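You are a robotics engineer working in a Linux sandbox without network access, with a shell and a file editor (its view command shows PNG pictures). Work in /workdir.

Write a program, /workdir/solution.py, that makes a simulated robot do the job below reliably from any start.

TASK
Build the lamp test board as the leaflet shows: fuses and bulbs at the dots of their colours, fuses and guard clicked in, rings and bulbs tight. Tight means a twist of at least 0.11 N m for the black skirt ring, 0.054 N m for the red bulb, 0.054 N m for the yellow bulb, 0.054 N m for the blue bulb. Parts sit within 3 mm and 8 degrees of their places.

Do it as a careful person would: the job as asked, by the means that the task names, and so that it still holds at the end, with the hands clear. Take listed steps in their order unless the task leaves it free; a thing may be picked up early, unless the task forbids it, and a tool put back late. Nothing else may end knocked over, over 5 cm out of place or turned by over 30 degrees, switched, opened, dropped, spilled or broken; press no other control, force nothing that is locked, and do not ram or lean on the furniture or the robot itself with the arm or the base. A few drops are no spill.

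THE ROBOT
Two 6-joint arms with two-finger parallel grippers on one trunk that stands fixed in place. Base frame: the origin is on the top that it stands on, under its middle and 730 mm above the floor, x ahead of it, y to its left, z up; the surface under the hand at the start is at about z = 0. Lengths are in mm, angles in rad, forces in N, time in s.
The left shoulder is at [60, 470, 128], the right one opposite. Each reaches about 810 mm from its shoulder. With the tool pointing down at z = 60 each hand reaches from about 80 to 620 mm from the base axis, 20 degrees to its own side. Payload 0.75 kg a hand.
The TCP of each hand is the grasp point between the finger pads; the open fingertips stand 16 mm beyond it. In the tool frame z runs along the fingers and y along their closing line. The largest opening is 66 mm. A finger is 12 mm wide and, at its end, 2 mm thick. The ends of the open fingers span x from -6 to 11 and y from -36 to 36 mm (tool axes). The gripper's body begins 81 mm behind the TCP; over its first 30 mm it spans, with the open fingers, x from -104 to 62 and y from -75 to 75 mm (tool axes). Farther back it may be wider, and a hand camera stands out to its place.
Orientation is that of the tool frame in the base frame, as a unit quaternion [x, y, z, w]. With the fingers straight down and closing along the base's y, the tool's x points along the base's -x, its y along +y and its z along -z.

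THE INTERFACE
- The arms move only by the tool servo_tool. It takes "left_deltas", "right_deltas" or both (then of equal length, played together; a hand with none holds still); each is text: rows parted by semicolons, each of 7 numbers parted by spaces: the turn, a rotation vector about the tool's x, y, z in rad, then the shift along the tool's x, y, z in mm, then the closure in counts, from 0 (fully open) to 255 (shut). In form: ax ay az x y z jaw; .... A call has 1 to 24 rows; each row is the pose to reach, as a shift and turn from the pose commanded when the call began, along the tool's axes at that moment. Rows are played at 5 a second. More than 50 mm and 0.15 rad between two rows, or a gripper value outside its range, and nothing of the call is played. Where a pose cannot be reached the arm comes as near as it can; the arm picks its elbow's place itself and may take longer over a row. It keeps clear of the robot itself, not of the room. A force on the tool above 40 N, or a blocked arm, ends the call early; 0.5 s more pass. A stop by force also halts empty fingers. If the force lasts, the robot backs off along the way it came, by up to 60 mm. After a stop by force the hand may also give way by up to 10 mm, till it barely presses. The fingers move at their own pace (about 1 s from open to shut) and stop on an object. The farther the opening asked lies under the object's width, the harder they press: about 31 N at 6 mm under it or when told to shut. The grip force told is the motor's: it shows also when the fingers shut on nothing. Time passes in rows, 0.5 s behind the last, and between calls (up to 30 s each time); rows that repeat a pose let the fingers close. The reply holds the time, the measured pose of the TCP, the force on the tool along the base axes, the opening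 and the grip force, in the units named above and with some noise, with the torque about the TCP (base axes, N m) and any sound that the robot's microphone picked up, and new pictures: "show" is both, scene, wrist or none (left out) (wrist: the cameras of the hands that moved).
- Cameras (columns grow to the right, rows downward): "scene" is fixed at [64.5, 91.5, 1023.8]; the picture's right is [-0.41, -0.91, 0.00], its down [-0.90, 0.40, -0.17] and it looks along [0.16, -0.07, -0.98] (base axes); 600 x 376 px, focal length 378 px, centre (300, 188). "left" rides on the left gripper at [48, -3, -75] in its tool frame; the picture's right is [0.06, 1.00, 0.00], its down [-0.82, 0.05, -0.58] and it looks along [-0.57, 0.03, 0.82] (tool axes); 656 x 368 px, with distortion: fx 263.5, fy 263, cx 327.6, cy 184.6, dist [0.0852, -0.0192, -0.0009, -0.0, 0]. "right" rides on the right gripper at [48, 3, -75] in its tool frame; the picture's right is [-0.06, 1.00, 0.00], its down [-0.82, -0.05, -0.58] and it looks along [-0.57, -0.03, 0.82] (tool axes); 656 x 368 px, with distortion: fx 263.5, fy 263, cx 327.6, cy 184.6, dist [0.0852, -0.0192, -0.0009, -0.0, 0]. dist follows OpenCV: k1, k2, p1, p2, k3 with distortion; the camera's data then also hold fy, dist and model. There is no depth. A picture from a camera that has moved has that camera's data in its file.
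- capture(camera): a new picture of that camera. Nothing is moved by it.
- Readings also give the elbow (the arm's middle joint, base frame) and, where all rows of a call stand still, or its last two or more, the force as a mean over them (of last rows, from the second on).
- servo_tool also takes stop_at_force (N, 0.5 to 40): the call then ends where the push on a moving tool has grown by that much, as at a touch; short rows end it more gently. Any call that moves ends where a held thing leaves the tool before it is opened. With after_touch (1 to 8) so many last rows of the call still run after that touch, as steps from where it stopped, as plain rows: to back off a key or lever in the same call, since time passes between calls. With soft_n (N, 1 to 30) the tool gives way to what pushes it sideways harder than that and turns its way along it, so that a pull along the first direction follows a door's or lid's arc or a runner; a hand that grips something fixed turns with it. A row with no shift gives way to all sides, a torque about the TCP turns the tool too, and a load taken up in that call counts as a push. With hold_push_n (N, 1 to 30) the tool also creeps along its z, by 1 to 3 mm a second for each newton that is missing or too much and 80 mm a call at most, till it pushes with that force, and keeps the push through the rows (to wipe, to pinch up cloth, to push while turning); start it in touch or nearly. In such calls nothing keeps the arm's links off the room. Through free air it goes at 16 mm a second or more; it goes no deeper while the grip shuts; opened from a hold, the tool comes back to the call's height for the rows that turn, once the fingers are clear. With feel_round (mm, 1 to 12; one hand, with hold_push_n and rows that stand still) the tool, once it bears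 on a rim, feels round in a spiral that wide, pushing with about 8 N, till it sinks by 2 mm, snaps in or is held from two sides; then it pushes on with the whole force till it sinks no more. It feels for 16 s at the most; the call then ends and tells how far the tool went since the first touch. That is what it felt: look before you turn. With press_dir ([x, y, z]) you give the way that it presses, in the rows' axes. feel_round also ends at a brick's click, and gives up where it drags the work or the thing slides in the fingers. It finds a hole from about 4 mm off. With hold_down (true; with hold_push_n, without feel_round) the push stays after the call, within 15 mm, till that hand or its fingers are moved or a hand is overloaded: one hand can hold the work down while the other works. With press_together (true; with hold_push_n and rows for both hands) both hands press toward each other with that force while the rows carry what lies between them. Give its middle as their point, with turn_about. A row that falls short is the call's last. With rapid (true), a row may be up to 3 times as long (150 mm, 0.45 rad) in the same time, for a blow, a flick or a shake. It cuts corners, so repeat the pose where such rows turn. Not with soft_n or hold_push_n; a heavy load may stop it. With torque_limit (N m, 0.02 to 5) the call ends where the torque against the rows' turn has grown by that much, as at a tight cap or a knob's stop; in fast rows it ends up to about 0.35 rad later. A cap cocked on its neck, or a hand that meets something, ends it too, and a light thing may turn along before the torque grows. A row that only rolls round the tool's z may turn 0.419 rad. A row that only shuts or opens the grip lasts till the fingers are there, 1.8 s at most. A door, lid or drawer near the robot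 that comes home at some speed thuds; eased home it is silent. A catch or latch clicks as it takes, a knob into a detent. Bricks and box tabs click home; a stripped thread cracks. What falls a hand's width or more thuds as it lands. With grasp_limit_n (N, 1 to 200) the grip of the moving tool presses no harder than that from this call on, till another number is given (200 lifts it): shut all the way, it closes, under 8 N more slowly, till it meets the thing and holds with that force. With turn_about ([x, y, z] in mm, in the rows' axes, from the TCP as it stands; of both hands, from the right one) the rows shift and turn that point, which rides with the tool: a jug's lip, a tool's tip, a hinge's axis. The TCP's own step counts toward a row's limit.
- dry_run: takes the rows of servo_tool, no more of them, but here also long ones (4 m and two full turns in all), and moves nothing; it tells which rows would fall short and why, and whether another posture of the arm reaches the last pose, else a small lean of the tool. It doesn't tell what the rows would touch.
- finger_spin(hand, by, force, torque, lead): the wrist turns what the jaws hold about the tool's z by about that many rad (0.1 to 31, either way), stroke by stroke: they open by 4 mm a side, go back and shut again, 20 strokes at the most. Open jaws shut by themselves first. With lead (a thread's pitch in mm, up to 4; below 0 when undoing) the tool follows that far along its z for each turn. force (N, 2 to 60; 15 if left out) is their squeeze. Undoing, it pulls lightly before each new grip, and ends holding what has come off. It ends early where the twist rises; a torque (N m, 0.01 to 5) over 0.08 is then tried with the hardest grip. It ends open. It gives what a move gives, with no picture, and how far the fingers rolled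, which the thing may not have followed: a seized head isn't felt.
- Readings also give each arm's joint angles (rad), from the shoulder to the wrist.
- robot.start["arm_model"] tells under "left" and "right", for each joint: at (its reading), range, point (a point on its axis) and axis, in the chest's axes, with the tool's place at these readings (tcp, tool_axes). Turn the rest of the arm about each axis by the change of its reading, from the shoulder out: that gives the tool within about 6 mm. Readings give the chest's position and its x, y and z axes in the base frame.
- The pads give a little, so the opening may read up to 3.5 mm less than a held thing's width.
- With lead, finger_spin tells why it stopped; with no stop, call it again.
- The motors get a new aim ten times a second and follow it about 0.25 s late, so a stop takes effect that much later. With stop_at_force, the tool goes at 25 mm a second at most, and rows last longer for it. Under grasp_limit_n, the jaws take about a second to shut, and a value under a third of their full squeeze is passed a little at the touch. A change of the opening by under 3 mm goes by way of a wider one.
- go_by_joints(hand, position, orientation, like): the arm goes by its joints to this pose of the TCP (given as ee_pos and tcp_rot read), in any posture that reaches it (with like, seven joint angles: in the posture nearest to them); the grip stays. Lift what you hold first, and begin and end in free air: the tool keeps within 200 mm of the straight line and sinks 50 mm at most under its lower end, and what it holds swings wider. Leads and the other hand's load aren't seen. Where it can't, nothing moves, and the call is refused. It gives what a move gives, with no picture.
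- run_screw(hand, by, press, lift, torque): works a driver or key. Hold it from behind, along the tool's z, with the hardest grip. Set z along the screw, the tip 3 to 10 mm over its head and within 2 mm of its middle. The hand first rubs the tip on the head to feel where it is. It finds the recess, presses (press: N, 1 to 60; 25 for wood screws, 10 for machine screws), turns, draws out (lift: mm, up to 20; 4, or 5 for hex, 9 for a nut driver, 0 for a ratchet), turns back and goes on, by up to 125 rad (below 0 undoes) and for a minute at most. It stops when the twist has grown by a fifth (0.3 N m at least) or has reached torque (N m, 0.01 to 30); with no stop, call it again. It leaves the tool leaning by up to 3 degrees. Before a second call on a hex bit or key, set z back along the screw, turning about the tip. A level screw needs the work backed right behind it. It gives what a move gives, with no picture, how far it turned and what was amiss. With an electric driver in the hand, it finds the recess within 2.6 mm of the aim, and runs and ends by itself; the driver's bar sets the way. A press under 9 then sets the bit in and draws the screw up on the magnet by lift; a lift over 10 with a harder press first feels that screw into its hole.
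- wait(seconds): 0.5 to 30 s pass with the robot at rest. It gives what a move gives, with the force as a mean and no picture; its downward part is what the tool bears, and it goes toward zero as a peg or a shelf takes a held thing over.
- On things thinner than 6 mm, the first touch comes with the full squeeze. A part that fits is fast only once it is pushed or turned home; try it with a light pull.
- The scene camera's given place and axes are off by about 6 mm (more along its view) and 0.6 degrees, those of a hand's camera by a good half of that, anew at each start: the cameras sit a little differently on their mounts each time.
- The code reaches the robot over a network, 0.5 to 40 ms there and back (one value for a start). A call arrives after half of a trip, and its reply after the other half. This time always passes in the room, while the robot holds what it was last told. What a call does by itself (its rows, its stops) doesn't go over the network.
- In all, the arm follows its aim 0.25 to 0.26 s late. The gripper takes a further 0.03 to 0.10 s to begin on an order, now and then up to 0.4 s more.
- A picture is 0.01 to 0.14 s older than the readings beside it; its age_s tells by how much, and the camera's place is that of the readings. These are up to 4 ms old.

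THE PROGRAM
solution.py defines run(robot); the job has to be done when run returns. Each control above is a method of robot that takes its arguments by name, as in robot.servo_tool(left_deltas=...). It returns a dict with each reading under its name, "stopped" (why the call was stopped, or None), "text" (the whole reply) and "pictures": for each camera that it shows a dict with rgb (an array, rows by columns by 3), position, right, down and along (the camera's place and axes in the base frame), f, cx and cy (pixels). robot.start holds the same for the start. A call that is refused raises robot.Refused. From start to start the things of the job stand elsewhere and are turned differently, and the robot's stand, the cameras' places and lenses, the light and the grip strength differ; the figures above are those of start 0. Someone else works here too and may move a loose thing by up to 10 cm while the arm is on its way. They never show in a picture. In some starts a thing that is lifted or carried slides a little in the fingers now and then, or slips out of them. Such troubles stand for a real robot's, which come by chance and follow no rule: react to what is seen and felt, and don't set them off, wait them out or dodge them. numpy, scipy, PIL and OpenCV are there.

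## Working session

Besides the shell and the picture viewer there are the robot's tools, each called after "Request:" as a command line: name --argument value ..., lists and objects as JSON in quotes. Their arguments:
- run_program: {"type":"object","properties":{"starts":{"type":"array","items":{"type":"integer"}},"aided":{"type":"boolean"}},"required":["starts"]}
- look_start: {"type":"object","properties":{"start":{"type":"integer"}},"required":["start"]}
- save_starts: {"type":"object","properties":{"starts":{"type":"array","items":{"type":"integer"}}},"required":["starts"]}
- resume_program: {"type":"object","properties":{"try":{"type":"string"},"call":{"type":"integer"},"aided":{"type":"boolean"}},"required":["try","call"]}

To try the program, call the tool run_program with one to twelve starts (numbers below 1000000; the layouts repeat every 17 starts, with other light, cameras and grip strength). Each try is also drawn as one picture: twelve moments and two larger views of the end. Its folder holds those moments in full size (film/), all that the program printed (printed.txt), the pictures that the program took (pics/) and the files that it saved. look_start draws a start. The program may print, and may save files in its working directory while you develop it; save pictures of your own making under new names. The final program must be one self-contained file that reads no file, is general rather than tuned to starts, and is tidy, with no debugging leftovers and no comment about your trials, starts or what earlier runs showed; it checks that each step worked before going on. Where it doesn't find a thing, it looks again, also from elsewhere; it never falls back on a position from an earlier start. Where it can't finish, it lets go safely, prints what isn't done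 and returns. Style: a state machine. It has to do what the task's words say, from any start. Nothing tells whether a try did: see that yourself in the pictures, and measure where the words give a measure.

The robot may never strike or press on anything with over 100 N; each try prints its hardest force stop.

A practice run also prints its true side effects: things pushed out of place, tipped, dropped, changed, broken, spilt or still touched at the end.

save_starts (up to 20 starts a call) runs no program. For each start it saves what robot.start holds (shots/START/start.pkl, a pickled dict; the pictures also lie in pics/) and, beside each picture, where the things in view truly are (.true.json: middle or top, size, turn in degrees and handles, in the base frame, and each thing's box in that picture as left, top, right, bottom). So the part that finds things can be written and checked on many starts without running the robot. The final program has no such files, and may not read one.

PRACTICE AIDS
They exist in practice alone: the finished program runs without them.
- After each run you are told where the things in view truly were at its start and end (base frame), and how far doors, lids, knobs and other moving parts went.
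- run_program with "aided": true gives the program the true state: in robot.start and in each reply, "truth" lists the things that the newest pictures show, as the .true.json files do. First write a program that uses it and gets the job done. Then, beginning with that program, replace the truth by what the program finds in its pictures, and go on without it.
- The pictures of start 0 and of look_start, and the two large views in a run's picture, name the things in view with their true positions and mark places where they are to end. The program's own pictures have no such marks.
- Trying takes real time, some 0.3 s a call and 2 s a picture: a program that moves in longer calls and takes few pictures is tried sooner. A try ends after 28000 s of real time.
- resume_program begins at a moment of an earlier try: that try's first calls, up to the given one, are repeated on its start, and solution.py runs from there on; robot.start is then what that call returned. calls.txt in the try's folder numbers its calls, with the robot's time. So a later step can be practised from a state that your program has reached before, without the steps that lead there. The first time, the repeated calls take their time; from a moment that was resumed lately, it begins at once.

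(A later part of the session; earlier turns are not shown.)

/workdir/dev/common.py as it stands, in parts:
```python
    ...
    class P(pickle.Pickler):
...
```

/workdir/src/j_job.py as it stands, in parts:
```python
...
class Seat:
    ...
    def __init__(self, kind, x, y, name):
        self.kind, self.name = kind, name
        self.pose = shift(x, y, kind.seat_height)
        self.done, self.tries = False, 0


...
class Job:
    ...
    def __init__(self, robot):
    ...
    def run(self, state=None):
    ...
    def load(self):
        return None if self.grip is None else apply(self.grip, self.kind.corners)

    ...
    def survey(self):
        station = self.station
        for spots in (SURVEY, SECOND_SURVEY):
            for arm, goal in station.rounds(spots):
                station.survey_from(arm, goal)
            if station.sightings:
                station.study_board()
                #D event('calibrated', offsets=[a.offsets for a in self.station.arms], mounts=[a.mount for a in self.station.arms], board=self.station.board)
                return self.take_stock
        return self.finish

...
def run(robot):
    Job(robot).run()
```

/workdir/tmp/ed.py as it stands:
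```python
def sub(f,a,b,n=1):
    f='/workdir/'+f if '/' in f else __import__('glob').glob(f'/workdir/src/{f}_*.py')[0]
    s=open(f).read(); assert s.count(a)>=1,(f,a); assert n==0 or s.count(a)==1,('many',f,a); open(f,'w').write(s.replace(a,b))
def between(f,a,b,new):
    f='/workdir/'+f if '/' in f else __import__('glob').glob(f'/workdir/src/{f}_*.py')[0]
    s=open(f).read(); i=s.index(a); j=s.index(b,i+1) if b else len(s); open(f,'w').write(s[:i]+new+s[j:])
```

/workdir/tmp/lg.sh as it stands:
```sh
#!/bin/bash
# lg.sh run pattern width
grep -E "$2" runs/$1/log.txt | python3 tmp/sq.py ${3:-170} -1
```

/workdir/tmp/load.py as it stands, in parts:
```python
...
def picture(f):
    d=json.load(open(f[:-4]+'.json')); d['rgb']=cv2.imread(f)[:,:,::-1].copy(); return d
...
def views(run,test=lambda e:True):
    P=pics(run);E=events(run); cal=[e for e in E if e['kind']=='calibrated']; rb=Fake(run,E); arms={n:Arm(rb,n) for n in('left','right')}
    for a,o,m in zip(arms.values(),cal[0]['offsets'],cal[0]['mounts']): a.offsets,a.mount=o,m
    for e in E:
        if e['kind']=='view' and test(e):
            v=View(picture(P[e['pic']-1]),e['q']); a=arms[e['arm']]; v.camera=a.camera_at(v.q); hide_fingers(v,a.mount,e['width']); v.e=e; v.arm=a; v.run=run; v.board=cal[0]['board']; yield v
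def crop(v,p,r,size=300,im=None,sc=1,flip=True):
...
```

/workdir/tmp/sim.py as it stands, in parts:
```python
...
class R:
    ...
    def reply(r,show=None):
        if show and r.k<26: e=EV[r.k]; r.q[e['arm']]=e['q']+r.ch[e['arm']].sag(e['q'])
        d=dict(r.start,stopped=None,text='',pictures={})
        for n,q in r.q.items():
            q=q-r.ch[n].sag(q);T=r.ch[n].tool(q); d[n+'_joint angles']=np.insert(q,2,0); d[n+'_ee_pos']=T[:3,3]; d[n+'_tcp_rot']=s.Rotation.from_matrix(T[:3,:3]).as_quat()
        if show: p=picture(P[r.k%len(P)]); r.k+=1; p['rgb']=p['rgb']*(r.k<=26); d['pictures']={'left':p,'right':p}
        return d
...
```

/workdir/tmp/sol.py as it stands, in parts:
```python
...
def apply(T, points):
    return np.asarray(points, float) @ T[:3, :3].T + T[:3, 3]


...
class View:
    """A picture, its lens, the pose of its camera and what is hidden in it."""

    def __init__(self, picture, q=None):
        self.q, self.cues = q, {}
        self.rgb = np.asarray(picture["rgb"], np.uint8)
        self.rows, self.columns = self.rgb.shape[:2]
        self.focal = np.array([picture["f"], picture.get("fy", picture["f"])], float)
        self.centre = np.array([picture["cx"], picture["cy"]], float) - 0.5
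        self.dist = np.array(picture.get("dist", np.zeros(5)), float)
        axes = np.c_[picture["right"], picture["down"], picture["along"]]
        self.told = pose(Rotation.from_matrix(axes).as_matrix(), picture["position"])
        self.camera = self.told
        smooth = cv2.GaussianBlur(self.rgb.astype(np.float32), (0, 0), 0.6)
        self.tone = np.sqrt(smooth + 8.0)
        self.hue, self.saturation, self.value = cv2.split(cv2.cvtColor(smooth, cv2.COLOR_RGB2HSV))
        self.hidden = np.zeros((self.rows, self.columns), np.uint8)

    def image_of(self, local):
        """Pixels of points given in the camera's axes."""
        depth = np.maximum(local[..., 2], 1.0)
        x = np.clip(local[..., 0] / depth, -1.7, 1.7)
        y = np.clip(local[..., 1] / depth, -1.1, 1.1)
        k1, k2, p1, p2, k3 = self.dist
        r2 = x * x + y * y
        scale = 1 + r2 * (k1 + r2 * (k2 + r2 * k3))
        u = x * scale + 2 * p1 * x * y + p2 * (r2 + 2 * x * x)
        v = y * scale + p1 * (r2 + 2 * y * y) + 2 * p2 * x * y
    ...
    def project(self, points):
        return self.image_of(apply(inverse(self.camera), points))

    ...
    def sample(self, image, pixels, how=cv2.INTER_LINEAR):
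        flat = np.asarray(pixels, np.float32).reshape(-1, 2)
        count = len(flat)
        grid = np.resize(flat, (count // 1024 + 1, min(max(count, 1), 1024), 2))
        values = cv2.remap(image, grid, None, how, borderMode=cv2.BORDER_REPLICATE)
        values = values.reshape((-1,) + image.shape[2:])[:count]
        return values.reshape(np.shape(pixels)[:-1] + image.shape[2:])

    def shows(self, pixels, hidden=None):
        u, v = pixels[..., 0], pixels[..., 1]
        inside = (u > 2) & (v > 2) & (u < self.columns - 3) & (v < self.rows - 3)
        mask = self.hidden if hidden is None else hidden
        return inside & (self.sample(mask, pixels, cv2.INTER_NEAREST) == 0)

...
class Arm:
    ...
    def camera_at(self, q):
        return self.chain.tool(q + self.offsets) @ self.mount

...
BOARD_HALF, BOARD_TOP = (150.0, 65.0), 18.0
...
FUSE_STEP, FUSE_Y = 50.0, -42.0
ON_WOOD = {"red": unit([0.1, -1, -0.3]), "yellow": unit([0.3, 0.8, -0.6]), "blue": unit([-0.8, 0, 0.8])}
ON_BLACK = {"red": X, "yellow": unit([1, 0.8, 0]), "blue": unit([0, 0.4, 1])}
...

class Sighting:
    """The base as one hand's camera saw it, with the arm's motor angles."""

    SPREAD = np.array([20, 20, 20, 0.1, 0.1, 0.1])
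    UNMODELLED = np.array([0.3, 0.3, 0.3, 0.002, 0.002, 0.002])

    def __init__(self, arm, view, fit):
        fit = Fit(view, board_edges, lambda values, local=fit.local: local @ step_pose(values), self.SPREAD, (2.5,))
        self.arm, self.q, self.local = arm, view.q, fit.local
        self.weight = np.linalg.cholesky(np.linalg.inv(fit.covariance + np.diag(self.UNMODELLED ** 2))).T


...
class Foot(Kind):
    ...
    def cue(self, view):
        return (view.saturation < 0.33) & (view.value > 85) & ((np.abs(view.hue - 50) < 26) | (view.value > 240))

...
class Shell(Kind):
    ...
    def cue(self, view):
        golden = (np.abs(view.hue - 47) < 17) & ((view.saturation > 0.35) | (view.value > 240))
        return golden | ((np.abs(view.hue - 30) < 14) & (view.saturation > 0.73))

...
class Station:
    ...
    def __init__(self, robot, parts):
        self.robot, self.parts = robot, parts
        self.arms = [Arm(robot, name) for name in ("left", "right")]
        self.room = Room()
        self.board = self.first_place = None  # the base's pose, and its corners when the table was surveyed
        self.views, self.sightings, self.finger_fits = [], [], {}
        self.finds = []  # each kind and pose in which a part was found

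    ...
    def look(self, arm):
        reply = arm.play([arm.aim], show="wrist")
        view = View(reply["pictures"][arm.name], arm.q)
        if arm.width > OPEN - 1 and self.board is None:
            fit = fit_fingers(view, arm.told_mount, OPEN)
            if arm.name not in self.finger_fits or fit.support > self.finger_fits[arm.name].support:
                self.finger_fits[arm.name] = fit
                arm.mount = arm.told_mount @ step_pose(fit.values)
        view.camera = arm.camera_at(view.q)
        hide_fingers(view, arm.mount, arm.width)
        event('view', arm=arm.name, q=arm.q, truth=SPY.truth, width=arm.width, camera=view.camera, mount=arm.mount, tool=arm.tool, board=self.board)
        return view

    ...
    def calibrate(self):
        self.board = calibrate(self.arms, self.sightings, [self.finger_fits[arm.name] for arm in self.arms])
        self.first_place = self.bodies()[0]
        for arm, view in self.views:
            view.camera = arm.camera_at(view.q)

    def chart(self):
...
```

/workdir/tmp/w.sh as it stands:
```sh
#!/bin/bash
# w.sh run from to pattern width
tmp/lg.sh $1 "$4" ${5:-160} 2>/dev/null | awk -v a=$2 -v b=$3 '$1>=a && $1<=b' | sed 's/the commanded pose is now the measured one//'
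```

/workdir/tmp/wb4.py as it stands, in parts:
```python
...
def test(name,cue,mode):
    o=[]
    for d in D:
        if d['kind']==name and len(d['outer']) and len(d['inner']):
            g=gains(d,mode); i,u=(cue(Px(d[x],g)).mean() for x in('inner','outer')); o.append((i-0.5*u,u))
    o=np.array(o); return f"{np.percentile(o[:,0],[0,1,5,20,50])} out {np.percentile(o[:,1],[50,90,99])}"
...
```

```bash
cd /workdir && cat > tmp/e34.py <<'E'
from ed import *
sub('b','def __init__(self, picture, q=None):\n        self.q, self.cues = q, {}\n','def __init__(self, picture, q, gains=1.0):\n        self.q = q\n')
sub('b','''        smooth = cv2.GaussianBlur(self.rgb.astype(np.float32), (0, 0), 0.6)
        self.tone = np.sqrt(smooth + 8.0)
        self.hue, self.saturation, self.value = cv2.split(cv2.cvtColor(smooth, cv2.COLOR_RGB2HSV))
        self.hidden = np.zeros((self.rows, self.columns), np.uint8)
''','''        self.hidden = np.zeros((self.rows, self.columns), np.uint8)
        self.balance(gains)

    def balance(self, gains):
        """Works out the colours, with the camera's cast taken out by these gains."""
        smooth = cv2.GaussianBlur(self.rgb.astype(np.float32), (0, 0), 0.6)
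        self.glare, self.cues = smooth.max(2) > 240, {}
        smooth *= np.float32(gains)
        self.tone = np.sqrt(smooth + 8.0)
        self.hue, self.saturation, self.value = cv2.split(cv2.cvtColor(smooth, cv2.COLOR_RGB2HSV))
''')
sub('e','ON_WOOD = {','BOARD_COLOUR = np.array([200.0, 141.0, 82.5])  # as a camera with no cast shows it\nON_WOOD = {')
sub('e','''class Sighting:
''','''def colour_gains(views, board):
    """By how much to scale one camera's red, green and blue for the bare base to show in its own colour."""
    top = apply(board, np.array([(x, y, BOARD_TOP) for x in range(-140, 141, 5) for y in range(-25, 60, 5)]))
    gains = [np.ones(3)]
    for view in views:
        pixels = view.project(top)
        shown = view.shows(pixels)
        if shown.mean() > 0.5:
            gains.append(np.clip(BOARD_COLOUR / (np.median(view.sample(view.rgb, pixels[shown]), 0) + 0.1), 0.6, 1.6))
    gains = np.array(gains)
    return np.median(gains / gains[:, 1:2], 0) * np.median(gains[:, 1]) ** 0.7


class Sighting:
''')
sub('g','(view.saturation < 0.33) & (view.value > 85) & ((np.abs(view.hue - 50) < 26) | (view.value > 240))','(view.saturation < 0.38) & (view.value > 80) & ((np.abs(view.hue - 50) < 26) | view.glare)')
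sub('g','((view.saturation > 0.35) | (view.value > 240))','((view.saturation > 0.35) | view.glare)')
sub('h','View(reply["pictures"][arm.name], arm.q)','View(reply["pictures"][arm.name], arm.q, self.gains[arm.name])')
sub('h','''        self.finds = []  #''','''        self.gains = {arm.name: 1.0 for arm in self.arms}
        self.finds = []  #''')
sub('h','''        for arm, view in self.views:
            view.camera = arm.camera_at(view.q)
''','''        for arm in self.arms:
            views = [view for other, view in self.views if other is arm]
            for view in views:
                view.camera = arm.camera_at(view.q)
            self.gains[arm.name] = colour_gains(views, self.board)
            for view in views:
                view.balance(self.gains[arm.name])
''')
E
cd tmp && python3 e34.py && cd .. && grep -n "value" src/*.py | grep -v values | cut -c1-170; sed -i "s/mounts=\[a.mount for a in self.station.arms\], board/gains=station.gains, mounts=[a.mount for a in self.station.arms], board/" src/j_job.py
python3 - <<'E'
s=open('/workdir/tmp/load.py').read()
s=s.replace("""    for e in E:
        if e['kind']=='view' and test(e):
            v=View(picture(P[e['pic']-1]),e['q']);""","""    G=cal[0].get('gains')
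    if G is None:
        W=pickle.load(open('/workdir/tmp/wb.pkl','rb')); G={}
        for n in arms:
            g=BOARD_COLOUR/W[run.split('/')[-1],n][1] if (run.split('/')[-1],n) in W else np.ones((1,3)); G[n]=np.median(g/g[:,1:2],0)*np.median(g[:,1])**.7
    for e in E:
        if e['kind']=='view' and test(e):
            v=View(picture(P[e['pic']-1]),e['q'],G[e['arm']]);""")
open('/workdir/tmp/load.py','w').write(s)
E
tmp/w.sh 025_start75 52 195 "PLAN|seen|TOW|stock|TROUBLE|press|RESULT|tamp|closed|sunk|>" 150; tmp/w.sh 025_start75 880 1050 "PLAN|board|held|TROUBLE|RESULT|sized|--" 170 | grep -vE "approach|grasp|carry|screw|choose" | head -70
```

```text
src/b_view.py:31:        self.hue, self.saturation, self.value = cv2.split(cv2.cvtColor(smooth, cv2.COLOR_RGB2HSV))
src/b_view.py:102:        return (np.abs(wrap(self.hue - middle, 360)) < span) & (self.saturation > least) & (self.value > 55)
src/b_view.py:105:        return (np.abs(self.hue - 22) < 16) & (self.saturation > 0.27) & (self.value > 60)
src/g_parts.py:247:        warmth = (view.tone[..., 1] ** 2 - view.tone[..., 2] ** 2) / (view.value + 10)
src/g_parts.py:265:        return (view.saturation < 0.38) & (view.value > 80) & ((np.abs(view.hue - 50) < 26) | view.glare)
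src/g_parts.py:328:        return (view.saturation * view.value < 32) & (view.value < 135)
52 -- take_stock 
52 stock blue bulb 0.9 (-0,2,-4;0) 
52 stock yellow bulb 0.8 (-3,-3,2;0) 
52 stock yellow bulb 0.5 (none at [397 97 23]) 
52 stock red bulb 0.9 (-2,-2,-4;0) 
52 stock red bulb 0.6 (none at [408 39 22]) 
52 stock black ring 0.9 (-3,0,0;0) 
52 stock black ring 0.8 (-1,-1,0;0) 
52 stock black ring 0.8 (-4,0,1;0) 
52 stock brass shell 0.8 (-1,-1,-2;0) 
52 stock brass shell 0.8 (-3,-0,-1;-3) 
52 stock brass shell 0.7 (-3,1,0;-0) 
52 stock brass shell 0.5 (none at [587 -138 -1]) 
52 stock cream foot 0.8 (-6,-1,1;-0) 
52 stock cream foot 0.8 (-4,1,2;0) 
52 stock cream foot 0.7 (-6,-2,0;-0) 
52 stock cream foot 0.4 (none at [572 -425 -0]) 
52 stock blue fuse 0.8 (-2,-0,2;1) 
52 stock blue fuse 0.5 (none at [247 -373 3]) 
52 stock blue fuse 0.5 (none at [269 -378 8]) 
52 stock blue fuse 0.4 (none at [261 -362 9]) 
52 stock yellow fuse 0.5 (-3,-2,-3;3) 
52 stock red fuse 0.8 (-2,2,-1;-1) 
52 stock red fuse 0.5 (none at [417 -428 5]) 
52 stock red fuse 0.5 (none at [400 -425 9]) 
52 stock red fuse 0.5 (none at [421 -426 21]) 
52 stock red fuse 0.5 (none at [395 -432 9]) 
52 stock red fuse 0.5 (none at [374 -763 7]) 
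52 stock clear guard 0.8 (none at [431 -109 0]) 
52 stock clear guard 0.5 (none at [554 -478 -0]) 
52 TOW 103.6 [103.3 -37.6 0] left [76.9 164.5 34 103.3 147.4 0] 
62 closed [-1.6 -1.1 0.1] w 19.8 27.2 F [0.9 -0.1 -2.2] tw 0.0 lead [0 -0 0 0 0 0] 
69 TOW 10.7 [8.6 5 0] left [178 123.6 34 102 148.3 0] 
81 closed [-0 -1.0 -0.6] w 19.8 27.0 F [0 0.7 -1] tw -0.0 lead [0 -0 0 0 0 0] 
87 PLAN yellow fuse 0.8 left True [337.2 -57.1 8.7 -5.9 -4.4 72.6] [170.4 176.2 31 0 0 -68.9] [2 0 12 0 171.4 0] 
92 seen 0.6 1.0 [2.1 0.9 -5.8 6.9 -0.1 2.6] (-2,0,-9;5) 
105 stock yellow fuse 0.6 (none at [340 -33 42]) 
105 PLAN yellow fuse 0.4 left True [339.7 -32.8 42.2 -0.5 -11.1 -106.9] [170.4 176.2 31 0 0 -68.9] [2 0 12 0 180 0] 
110 seen 0.9 1.0 [16.6 -0.4 -31.2 -14.7 13.4 177.6] (-3,2,1;1) 
110 PLAN yellow fuse 0.8 left True [337.2 -52.7 13.1 -8.7 13.9 70.1] [170.4 176.2 31 0 0 -68.9] [2 0 12 0 180 0] 
115 seen 0.9 1.0 [-2.2 -0.7 -2.6 1.3 6.3 -0.2] (-3,-1,-1;1) 
121 closed [-0.2 0.9 -1.9] w 8.7 26.5 F [7.3 -10 1.3] tw -0.0 lead [-0 2 -5 -0 7 2] 
132 > servo_tool heard: snap 
135 sunk [-0.3 -0.0 0.1] w 8.7 26.5 F [-2 6.9 17.2] tw -0.0 lead [0 24 7 -1 -10 4] 
135 -- press 
136 press 12 2.0 [-0.5 3.4 14.3] 
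140 RESULT yellow fuse 0.9 [0.1 -0.0 1.1] [0 0.0 -0.0] base 213,192 -69 | fuse 1,-42 z26-36 y0 t1 
140 PLAN blue fuse 1.2 right True [301.6 -119.4 16.1 -0 0 61.4] [188.1 130 31 -4.6 -6.7 110.8] [2 0 12 -0 -162.8 -0] 
145 seen 0.9 1.0 [-7.6 0.1 -0.6 -0 -0.2 -1.6] (-3,-3,2;-0) 
149 closed [-2.2 -1.5 -2.9] w 8.7 26.9 F [-2.4 -2.6 0.5] tw -0.0 lead [-0 -1 1 2 -6 1] 
157 sunk [0.3 3.8 4.0] w 8.7 27.2 F [-3.5 -13 7] tw 0.1 lead [-4 22 9 -2 -3 -1] 
167 sunk [-0.1 -0.0 3.7] w 8.7 26.9 F [0 -0.7 9.6] tw -0.0 lead [2 23 9 1 -9 -3] 
167 -- press 
168 press 12 5.6 [1.9 6.7 13.4] 
169 press 17 5.6 [2.2 9.6 16] 
170 press 22 5.5 [-2.2 -2.6 16.1] 
174 RESULT blue fuse 0.8 [-0.5 0.0 3.9] [-0 0.3 0.0] base 213,192 -69 | fuse 48,-42 z29-40 y0 t8 
176 RESULT blue fuse 0.9 [-1.1 -0.0 4.0] [0 0.8 -0.1] base 213,192 -69 | fuse 48,-42 z29-40 y0 t8 
179 RESULT blue fuse 1.0 [-1.5 -0.4 4.0] [-0 0.1 0] base 213,192 -69 | fuse 48,-42 z29-40 y0 t8 
181 RESULT blue fuse 0.9 [-1.2 -0.2 3.8] [-0 1.0 0.2] base 213,192 -69 | fuse 48,-42 z29-40 y0 t8 
181 -- tamp 
190 press 14 1.6 [-0.9 -1.4 10.1] 
191 press 22 0.7 [0.4 7.9 19.6] 
192 > servo_tool heard: snap 
192 press 30 -0.5 [0.3 4.8 25.7] 
193 > servo_tool stopped in row 2 (right hand): the held thing left the tool;  
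193 TROUBLE the right arm stopped: stopped in row 2 (right hand): the held thing left the tool;  
195 RESULT blue fuse 0.9 [1.7 0.0 0.4] [-0 2.3 0.1] base 213,192 -69 | fuse 51,-42 z26-37 y0 t2 
195 PLAN red fuse 1.2 right False [276.1 -160.2 12.5 0.1 -0.2 58.7] [144 40 5.1 0 0 60] [2 0 12 0 180 0] 
880 board 0.8 98 [0.1 0.7 -0.3] [-0.2 1.3 -3] [0.3 0.1 0.2] 
880 -- tick_off 
880 PLAN blue bulb at the blue dot 2.5 left True [350.3 177.4 9.3 -75.3 50.2 92.1] [266.1 111.5 35.5 0 0 -24.2] [29 0 49.7 -0 -145.6 -0] 
880 -- size_up 
883 sized 0.9 1.1 [-81.7 -27.8 0] (-4,0,-3;0) 
886 sized 0.9 1.5 [-81.7 -23.0 0] (-4,0,-1;0) 
889 sized 0.9 2.3 [-78.7 -24.6 0] (-7,-0,-3;0) 
889 PLAN blue bulb at the blue dot 2.5 left True [342.4 173.6 13.1 -76.2 53.6 84.2] [266.1 111.5 35.5 0 0 -24.2] [29 0 49.7 -0 -145.6 -0] 
903 -- aim 
904 held 0.9 0.9 0 [-0.0 1.4 -0.6] [0.1 0.1 -0.8] handle [3.2 -0.1 5.8] 
904 board 1.0 12 [-1.4 -1.4 -0.3] [-0.2 0.3 0.5] [0.5 0.6 0.5] 
904 board 1.0 12 [-1.7 -1.7 -0.0] [-0.0 0.0 2.6] [0.6 0.6 0.6] 
904 -- find_base 
918 -- go_on 
918 -- put_back 
920 -- aim 
921 held 0.9 0.9 0 [0.2 0.0 0.0] [-0.0 -0.4 0.0] handle [3.5 -0.1 5.9] 
921 -- insert 
926 -- release 
929 PLAN blue bulb at the blue dot 2.5 left True [343.8 176.8 9.9 -69.5 62.8 100] [266.8 110.5 35.5 0 0 -23.9] [29 0 49.7 -0 -145.6 -0] 
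929 -- size_up 
932 sized 0.9 0.9 [-81.7 -27.8 0] (-4,0,-3;0) 
935 sized 0.9 1.4 [-78.7 -24.6 0] (-3,1,-3;0) 
938 sized 0.9 2.2 [-75.8 -26.0 0] (-5,0,-2;0) 
938 PLAN blue bulb at the blue dot 2.5 left True [344.3 174.7 11.2 -71 61.8 96.8] [266.8 110.5 35.5 0 0 -23.9] [29 0 49.7 -0 -145.6 -0] 
954 -- aim 
955 held 0.9 0.9 0 [0.5 0.7 -0.4] [0.1 1.0 -0.8] handle [2.6 0.0 6.7] 
955 board 1.0 12 [-2.4 -1.5 -0.4] [-0.2 0.5 0.2] [0.5 0.6 0.5] 
955 board 1.0 12 [-3.0 -2.0 -0.0] [-0.0 0.0 1.5] [0.6 0.6 0.6] 
955 -- find_base 
969 -- go_on 
969 -- put_back 
971 -- aim 
972 held 0.8 0.8 0 [0.2 0.0 -0.0] [-0.0 -0.5 0.5] handle [2.8 0.0 6.7] 
972 -- insert 
978 -- release 
981 PLAN blue bulb at the blue dot 1.8 left True [343.6 177.2 7.8 -51.9 -59.4 -48.2] [266.7 110.5 35.5 -0 -0 -113.9] [-21.5 0 53.5 0 154.2 0] 
981 -- size_up 
984 sized 0.9 0.8 [-81.7 -27.8 0] (-4,-1,-3;0) 
987 sized 0.9 1.3 [-75.8 -26.0 0] (-3,-0,-2;0) 
990 sized 0.9 2.0 [-72.8 -27.3 0] (-6,-1,-3;0) 
990 PLAN blue bulb at the blue dot 1.8 left True [344.1 175 9.4 -51.4 -62.6 -50.2] [266.7 110.5 35.5 -0 -0 -113.9] [-21.5 0 53.5 0 154.2 0] 
1002 -- aim 
1003 held 1.0 1.0 0 [0.1 0.5 1.2] [0 -0 0] handle [-2.2 -0.1 8.3] 
1003 board 1.0 73 [-1.1 -0.1 0.3] [-0.1 0.6 -0.7] [0.2 0.2 0.3] 
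1003 -- insert 
1018 held 0.9 0.9 0 [-0.1 0.1 -0.1] [0 -0 0] handle [-2.3 -0.0 8.2] 
1018 -- release 
1021 -- check 
1022 board 1.0 130 [0.5 0.1 0.4] [0.3 -0.0 -2.3] [0.2 0.1 0.3] 
1022 RESULT blue bulb at the blue dot 0.9 [-1.1 -0.2 -1.0] [0 0 0] base 213,192 -69 | foot 93,23 z19-43 y180 t0 | shell 93,23 z27-52 y177 t0 | ring 93,23 z29-56 y84 t0 | 
1022 -- reach_round 
1026 board 0.9 159 [-0.4 0.0 -0.0] [0.7 0.0 0.9] [0.1 0.1 0.3] 
1039 -- tighten 
1048 -- check_tight 
1049 board 0.8 130 [-0.0 0.4 -0] [-0.0 0.4 -3.0] [0.2 0.1 0.3] 
1049 -- tick_off 
1049 -- finish 
1050 -- report 
```

```bash
cd /workdir && tmp/w.sh 025_start81 322 345 "PLAN|seen" 190; tmp/w.sh 025_start39 106 156 "held|press|RESULT|sunk|>|closed" 150;  tmp/w.sh 025_start102 57 112 "PLAN|seen|held|press|RESULT|sunk|>|closed|TROUBLE" 170; tmp/w.sh 025_start102 134 185 "PLAN|seen|held|RESULT|sunk|>|closed|TROUBLE" 170; cat src/i_plan.py
```

```text
322 PLAN brass shell at the red dot 2.0 right False [282.9 -190.4 -1.3 -0 0.6 -41.2] [-120 88 0 0 0 60] [5.1 0 32.8 86.2 -149.3 -6.5] 
323 PLAN brass shell at the red dot 2.2 right False [282.9 -190.4 -1.3 -0 0.6 -41.2] [-120 88 0 0 0 60] [8.2 0 32.1 62.7 -151.4 -9.5] 
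324 PLAN brass shell at the red dot 2.2 right False [282.9 -190.4 -1.3 -0 0.6 -41.2] [-120 88 0 0 0 -60] [5.1 0 32.8 162.9 -67.5 -12.2] 
325 PLAN brass shell at the red dot 2.2 right False [282.9 -190.4 -1.3 -0 0.6 -41.2] [-120 88 0 0 0 180] [-1.1 0 32.8 -162.9 67.5 -12.2] 
326 PLAN brass shell at the red dot 2.3 right False [282.9 -190.4 -1.3 -0 0.6 -41.2] [-120 88 0 0 0 120] [-1.1 0 32.8 -162.9 67.5 -12.2] 
327 PLAN brass shell at the red dot 2.3 right False [282.9 -190.4 -1.3 -0 0.6 -41.2] [-120 88 0 0 0 0] [8.2 0 32.1 158.7 -65.7 -24] 
328 PLAN brass shell at the red dot 2.3 right False [282.9 -190.4 -1.3 -0 0.6 -41.2] [-120 88 0 0 0 0] [8.2 0 32.1 82.3 -142.6 -12.4] 
329 PLAN brass shell at the red dot 2.3 right False [282.9 -190.4 -1.3 -0 0.6 -41.2] [80 -128 0 0 0 0] [2 0 33 90 -155.9 -0] 
333 seen 0.8 1.0 [-1.9 -1.1 2.9 0.2 -0.3 179.8] (-1,1,1;-1) 
106 RESULT yellow fuse 0.9 [0.5 -0.0 0.0] [-0 0.8 0.2] base 316,17 -90 | fuse 0,-42 z26-36 y0 t2 
116 closed [-1.8 -1.9 -3.7] w 8.8 26.0 F [-2.3 -1.8 1.1] tw 0.0 lead [-0 -0 1 -0 -0 -0] 
119 held 0.9 0.9 0 [1.1 2.9 0.0] [-0 0.6 0.1] handle [0.0 0.1 8.4] 
126 sunk [0.3 1.3 4.2] w 8.8 25.6 F [-3.3 -8.1 8.8] tw 0.1 lead [-5 23 9 -1 -11 -5] 
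129 held 0.9 0.9 0 [0.1 -0.0 -0.2] [-0 0.2 -0.2] handle [0.2 0.1 8.1] 
137 sunk [0.0 -0.3 4.1] w 8.8 25.8 F [-5.5 -11.8 6.5] tw 0.0 lead [-3 22 10 -1 -7 -3] 
137 -- press 
138 press 12 5.3 [-0.7 -5.4 9] 
139 press 17 5.2 [1.6 1.1 15.3] 
140 press 22 5.1 [4.2 10 21] 
144 RESULT red fuse 0.9 [-0.0 -0.0 2.5] [-0 0.0 0.1] base 316,16 -90 | fuse -51,-43 z28-39 y0 t5 
151 press 14 2.1 [6.1 13.9 13.9] 
152 > servo_tool heard: snap 
152 press 22 1.0 [3.1 7.3 20] 
153 press 30 0.9 [-2.6 -7.9 22.6] 
156 RESULT red fuse 0.9 [0.2 0.1 -0.8] [-0 0.9 0.3] base 316,16 -90 | fuse -50,-43 z24-37 y0 t19 
57 PLAN red fuse 0.0 right True [365.9 -219.6 8.7 -0 0 20.5] [190.1 3.1 31 0 0 96.8] [2 0 12 0 180 0] 
62 seen 0.9 1.0 [-2.3 -0.9 -0.1 -0 -0.2 -1.1] (-3,3,-0;1) 
68 closed [-2.4 -1.3 -1.9] w 12.7 32.5 F [-2.2 -2.1 -1] tw 0.0 lead [1 -0 2 -2 -3 2] 
68 TROUBLE the fingers missed the red fuse 
70 PLAN yellow fuse 0.0 right True [366.2 -113.4 13.6 -0.8 0.8 90.9] [196.1 -46.5 31 0 0 96.8] [2 0 12 0 180 0] 
74 seen 0.0 1.0 [-1.1 -2.9 0.6 0.1 -0 -2.9] (-1,2,0;-4) 
76 PLAN blue fuse 0.0 right True [370.9 -164.3 11.3 -0.3 0.3 92.3] [202 -96.2 31 0 0 96.8] [2 0 12 0 180 0] 
80 seen 0.9 0.6 [1 21.7 2 -0.1 -0.4 18.1] (-3,2,-1;1) 
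80 PLAN blue fuse 0.0 right True [349.2 -164.1 13.4 0 -0 110.3] [202 -96.2 31 0 0 96.8] [2 0 12 0 180 0] 
84 seen 0.9 1.0 [-0.1 -0.2 0.2 0 -0.4 0.5] (-3,2,-0;2) 
89 closed [1.2 0.2 -0.4] w 8.7 33.0 F [4 4.1 0.2] tw 0.0 lead [0 -0 -1 -0 2 0] 
92 held 0.9 0.9 0 [0.7 -0.8 -0.7] [-0 0.4 -0.6] handle [2.2 -0.0 10.8] 
103 > servo_tool heard: snap 
107 sunk [0.1 0.4 0.5] w 8.7 32.6 F [-2 -5.4 14.2] tw -0.0 lead [1 25 6 4 -10 -5] 
107 -- press 
108 press 12 2.3 [-0.9 0.1 13.5] 
112 RESULT blue fuse 0.8 [-0.3 0.0 0.3] [0 0.1 0.0] base 242,-43 -84 | fuse 49,-42 z26-36 y0 t1 
112 PLAN yellow fuse 0.2 right True [331.9 -116 13.7 4.9 6.4 109.5] [195.9 -47.1 31 0 0 96.8] [2 0 12 0 180 0] 
134 RESULT yellow fuse 0.9 [0.0 -0.0 0.5] [-0 0.4 0.0] base 242,-43 -84 | fuse -1,-42 z24-38 y0 t32 
134 PLAN red fuse 1.7 right False [364.1 -221.2 8.7 0 -0.2 19.4] [128 -56 5.1 0 0 0] [2 0 12 127.3 -127.3 -0] 
138 seen 0.8 1.0 [3 0.6 0.3 0 0 2.2] (-2,2,-0;2) 
144 closed [1 1.0 -1.4] w 36.8 32.8 F [2.5 2.4 0.8] tw 0.0 lead [-1 -3 -1 -3 1 -4] 
147 held 0.9 0.9 0 [0.2 -1.1 0.7] [-0.0 0 0.1] handle [1.7 -0.0 11.1] 
154 sunk [-0.3 -0.9 -0.0] w 36.8 32.9 F [0.1 -7.4 11.5] tw -0.0 lead [3 25 6 2 -6 -2] 
157 PLAN red fuse 0.0 right True [126.9 -58.4 5.3 -0.7 0.2 -0.2] [190.4 2.7 31 0 0 96.8] [2 0 12 0 180 0] 
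161 seen 0.9 1.0 [-0.7 0.8 0.4 0.7 -0.2 -0.3] (-5,-1,1;1) 
168 closed [0.3 -1.0 -1.3] w 8.7 33.0 F [0.7 -3.1 0.1] tw -0.0 lead [-0 -0 1 1 -1 -0] 
171 held 0.9 0.9 0 [0.7 -1.4 -0.1] [0 0.1 0.6] handle [2.4 0.0 10.4] 
178 sunk [-0.0 0.7 3.7] w 8.7 32.9 F [-1 -0.2 11] tw 0.0 lead [-5 24 6 1 -5 -4] 
180 > servo_tool heard: snap 
185 RESULT red fuse 0.8 [0.5 -0.0 1.2] [0 -0.6 0.0] base 242,-43 -84 | fuse -51,-42 z26-36 y0 t1 
185 PLAN guard 0.0 right True [429.5 -152.5 -3.1 -0.6 -1 96.8] [196.5 -46.9 18.5 0 0 96.9] [2 0 22 0 180 0] 
from h_station import *

# ---------------------------------------------------------------- choosing hand and grip

HOVER = 22.0  # how far above its goal the tool stops to look
STOPOVER_COST = 1.2  # of setting a part down on the way to grip it anew
WEDGED_COST = 10.0  # of gripping a part at its middle once more, where the fingers were hindered


def stretch_cost(q):
    """An arm that is nearly straight lands less exactly."""
    return 2 * max(1.4 - q[2], 0) ** 2 + 12 * max(0.95 - q[2], 0) ** 2


def solids_beside(station, part, place):
    """The base and the other parts, but for those that are stacked at this place."""
    board, *others = station.bodies(part)
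    return Solids([board] + [body for body in others if length((body.mean(0) - place)[:2]) > 8])


class Plan:
    """Which arm takes a part, how it holds it, and the part's poses when it is taken and when it is let go."""

    def __init__(self, cost=np.inf, arm=None, grip=None, source=None, target=None):
        self.cost, self.arm, self.grip, self.source, self.target = cost, arm, grip, source, target
        self.final = True


class Planner:
    """Finds the cheapest way to take a part to its seat."""

    def __init__(self, station, part, target, barred):
        self.station, self.part, self.kind, self.target, self.barred = station, part, part.kind, target, barred
        self.solids = solids_beside(station, part, target[:3, 3])

    def cost_at(self, arm, tool, points, rise):
        """What it costs to work with the hand's points in this pose, coming from so far above."""
        q, above = arm.solve(tool, 0.06), arm.solve(raised(tool, rise), 0.03)
        if q is None or above is None or apply(tool, points)[:, 2].min() < -2.5:
            return np.inf
        if any(other is arm and length(pose_step(inverse(T) @ tool) * [1, 1, 1, 50, 50, 50]) < 15 for other, T in self.barred):
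            return np.inf
        room = min(self.station.clearance(arm, angles, self.solids, points) for angles in (q, above))
        crowding = 0.03 * max(8 - room, 0) + 0.1 * max(2 - room, 0) ** 2
        return stretch_cost(q) + 0.03 * q[5] ** 2 + 0.5 * (np.pi - tilt(tool)) + crowding

    def best_turn(self, arm, T, grip, rise):
        """The cost and pose of the cheapest of the part's like poses."""
        options = [T @ same for same in self.kind.symmetries()]
        tools, points = [option @ inverse(grip) for option in options], hand_points(self.kind.opening_for(grip))
        costs = [self.cost_at(arm, tool, points, rise) if tool[2, 2] < -0.6 else np.inf for tool in tools]
        return min(costs), options[int(np.argmin(costs))]

    def direct(self, source, targets, grips, limit=np.inf):
        """The cheapest plan, if one costs less than the limit, that takes the part from a pose to one of these."""
        best = Plan(limit)
        for arm in self.station.arms:
            if max(length((T[:3, 3] - arm.chain.shoulder)[:2]) for T in (source, targets[0])) > 740:
                continue
            for cost, grip in grips:
                if cost >= best.cost:
                    continue
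                taking, turned = self.best_turn(arm, source, grip, 50)
                for target in targets if cost + taking < best.cost else ():
                    leaving, goal = self.best_turn(arm, target, grip, self.kind.entry + HOVER)
                    if cost + taking + leaving < best.cost:
                        best = Plan(cost + taking + leaving, arm, grip, turned, goal)
        return best

    def stopovers(self):
        """Bare places on the table for the part, the handiest first."""
        room, size = self.station.room, np.linalg.norm(self.kind.corners[:, :2], axis=1).max()
        places = room.places[::2, ::2][room.bare[::2, ::2] > size]
        free = np.min([self.station.free_round(places, self.part), Solids(self.station.bodies()[:1]).clearances(places),
                       room.at(room.bare, places)], 0)
        spans = np.array([np.linalg.norm((places - arm.chain.shoulder)[:, :2], axis=1) for arm in self.station.arms])
        first, second = (spans[int(T[1, 3] < 0)] for T in (self.part.pose, self.target))
        costs = (np.maximum(first - 520, 0) + np.maximum(second - 520, 0) + 3 * np.maximum(260 - spans.min(0), 0)
                 + 5 * np.maximum(size + 25 - free, 0) + 2 * np.maximum(150 - np.hypot(*places[:, :2].T), 0)
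                 + 0.1 * np.linalg.norm(places - self.target[:3, 3], axis=1))
        costs[(free < size + 4) | (first > 680) | (second > 680)] = np.inf
        chosen = []
        while len(chosen) < 4 and costs.min(initial=np.inf) < np.inf:
            chosen.append(places[costs.argmin()])
            costs[np.linalg.norm(places - chosen[-1], axis=1) < 50] = np.inf
        return chosen

    def plan(self):
        kind, source, grips = self.kind, self.part.pose, self.kind.grips()
        first_grips = [(cost + WEDGED_COST * self.part.wedged, grip) for cost, grip in grips]
        best = self.direct(source, [self.target], first_grips)
        for place in self.stopovers() if best.cost > STOPOVER_COST + 0.2 else ():
            spots = [shift(*place[:2], -kind.corners[:, 2].min()) @ spin(angle) for angle in np.arange(0, kind.period or 0.1, np.pi / 3)]
            there = self.direct(source, spots, first_grips + kind.end_grips(), best.cost - STOPOVER_COST)
            if there.arm is not None:
                onward = self.direct(there.target, [self.target], grips, best.cost - STOPOVER_COST - there.cost)
                if onward.arm is not None:
                    there.cost, there.final = there.cost + STOPOVER_COST + onward.cost, False
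                    best = there
        return best


class Sweep:
    """The longest clockwise stroke that an arm's last joint can make with open fingers round a seated part."""

    ROLLS = np.linspace(-2.6, 2.6, 21)

    def __init__(self, station, arm, part):
        self.arm, self.first, self.span = arm, 0.0, 0.0
        centre = apply(part.pose, part.kind.handle) + (part.kind.depth - 6) * Z
        if arm.solve(self.tool_at(centre), 0.03) is None:
            return
        solids, points = solids_beside(station, part, centre), hand_points(OPEN)
        postures = [arm.solve(self.tool_at(centre, roll)) for roll in self.ROLLS]
        free = arm.can_take(postures) & [station.clearance(arm, q, solids, points) > 0 for q in postures]
        for is_free, run in itertools.groupby(zip(free, self.ROLLS), key=lambda pair: pair[0]):
            rolls = [roll for _, roll in run]
            if is_free and rolls[-1] - rolls[0] > self.span:
                self.first, self.span = rolls[0], rolls[-1] - rolls[0]

    def tool_at(self, centre, roll=None):
        """The upright tool at a place, as it stands at the begin of a stroke or at another roll."""
        arm = self.arm
        q = arm.solve(pointing_down(centre, 0.0))
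        q[5] = (self.first if roll is None else roll) * arm.chain.sense
        return arm.chain.tool(q + arm.offsets)


def awkwardness(arms, board):
    """By how many mm the worst seat of a base in this pose is too near or too far for the arm that suits it best."""
    def strain(arm, place):
        return max(-arm_clearance(arm, arm.solve(pointing_down(place, 0.0))), POLE_RADIUS + 80 - length(place[:2]),
                   length((place - arm.chain.shoulder)[:2]) - 600)

    places = [(i * LAMP_STEP, LAMP_Y, 125) for i in (-1, 0, 1)] + [(i * FUSE_STEP, FUSE_Y, 60) for i in (-1, 0, 1)]
    return max(min(strain(arm, place) for arm in arms) for place in apply(board, places))


class Tow:
    """How a hand takes the bare base by its fuse block, and the clear way along which it draws it to a handier place."""

    def __init__(self, station):
        board, solids = station.board, Solids(station.part_bodies())
        rim = apply(board, rectangle(0 * Z, *BOARD_HALF, step=10.0).points)

        def room(way):
            return min(station.free_round(rim + way, caution=0.45).min(), -station.room.at(station.room.depth, rim + way).max())

        least, options = min(10.0, room(0 * Z) - 4), [(awkwardness(station.arms, board), 0 * Z)]
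        for angle in np.arange(36) * np.pi / 18:
            for way in itertools.takewhile(lambda way: room(way) > least, np.outer(np.arange(10, 170, 10), level(angle))):
                strain = max(awkwardness(station.arms, shift(*way) @ board), -12)
                options.append((strain + 0.1 * length(way) - 0.2 * min(room(way), 30), way))
        self.way = min(options, key=lambda option: option[0])[1]

        def cost(arm, tool):
            postures = [arm.solve(T, 0.06) for T in (tool, raised(tool, 50), shift(*self.way) @ tool)]
            if any(q is None for q in postures):
                return np.inf
            return max(stretch_cost(q) + 0.03 * q[5] ** 2 - 0.05 * min(station.clearance(arm, q, solids), 20) for q in postures)

        tools = [board @ pointing_down((x, FUSE_Y, BOARD_TOP + FINGER_END), yaw) for x in (0, 50, -50) for yaw in (0, np.pi)]
        self.arm, self.tool = min(itertools.product(station.arms, tools), key=lambda pair: cost(*pair))
```

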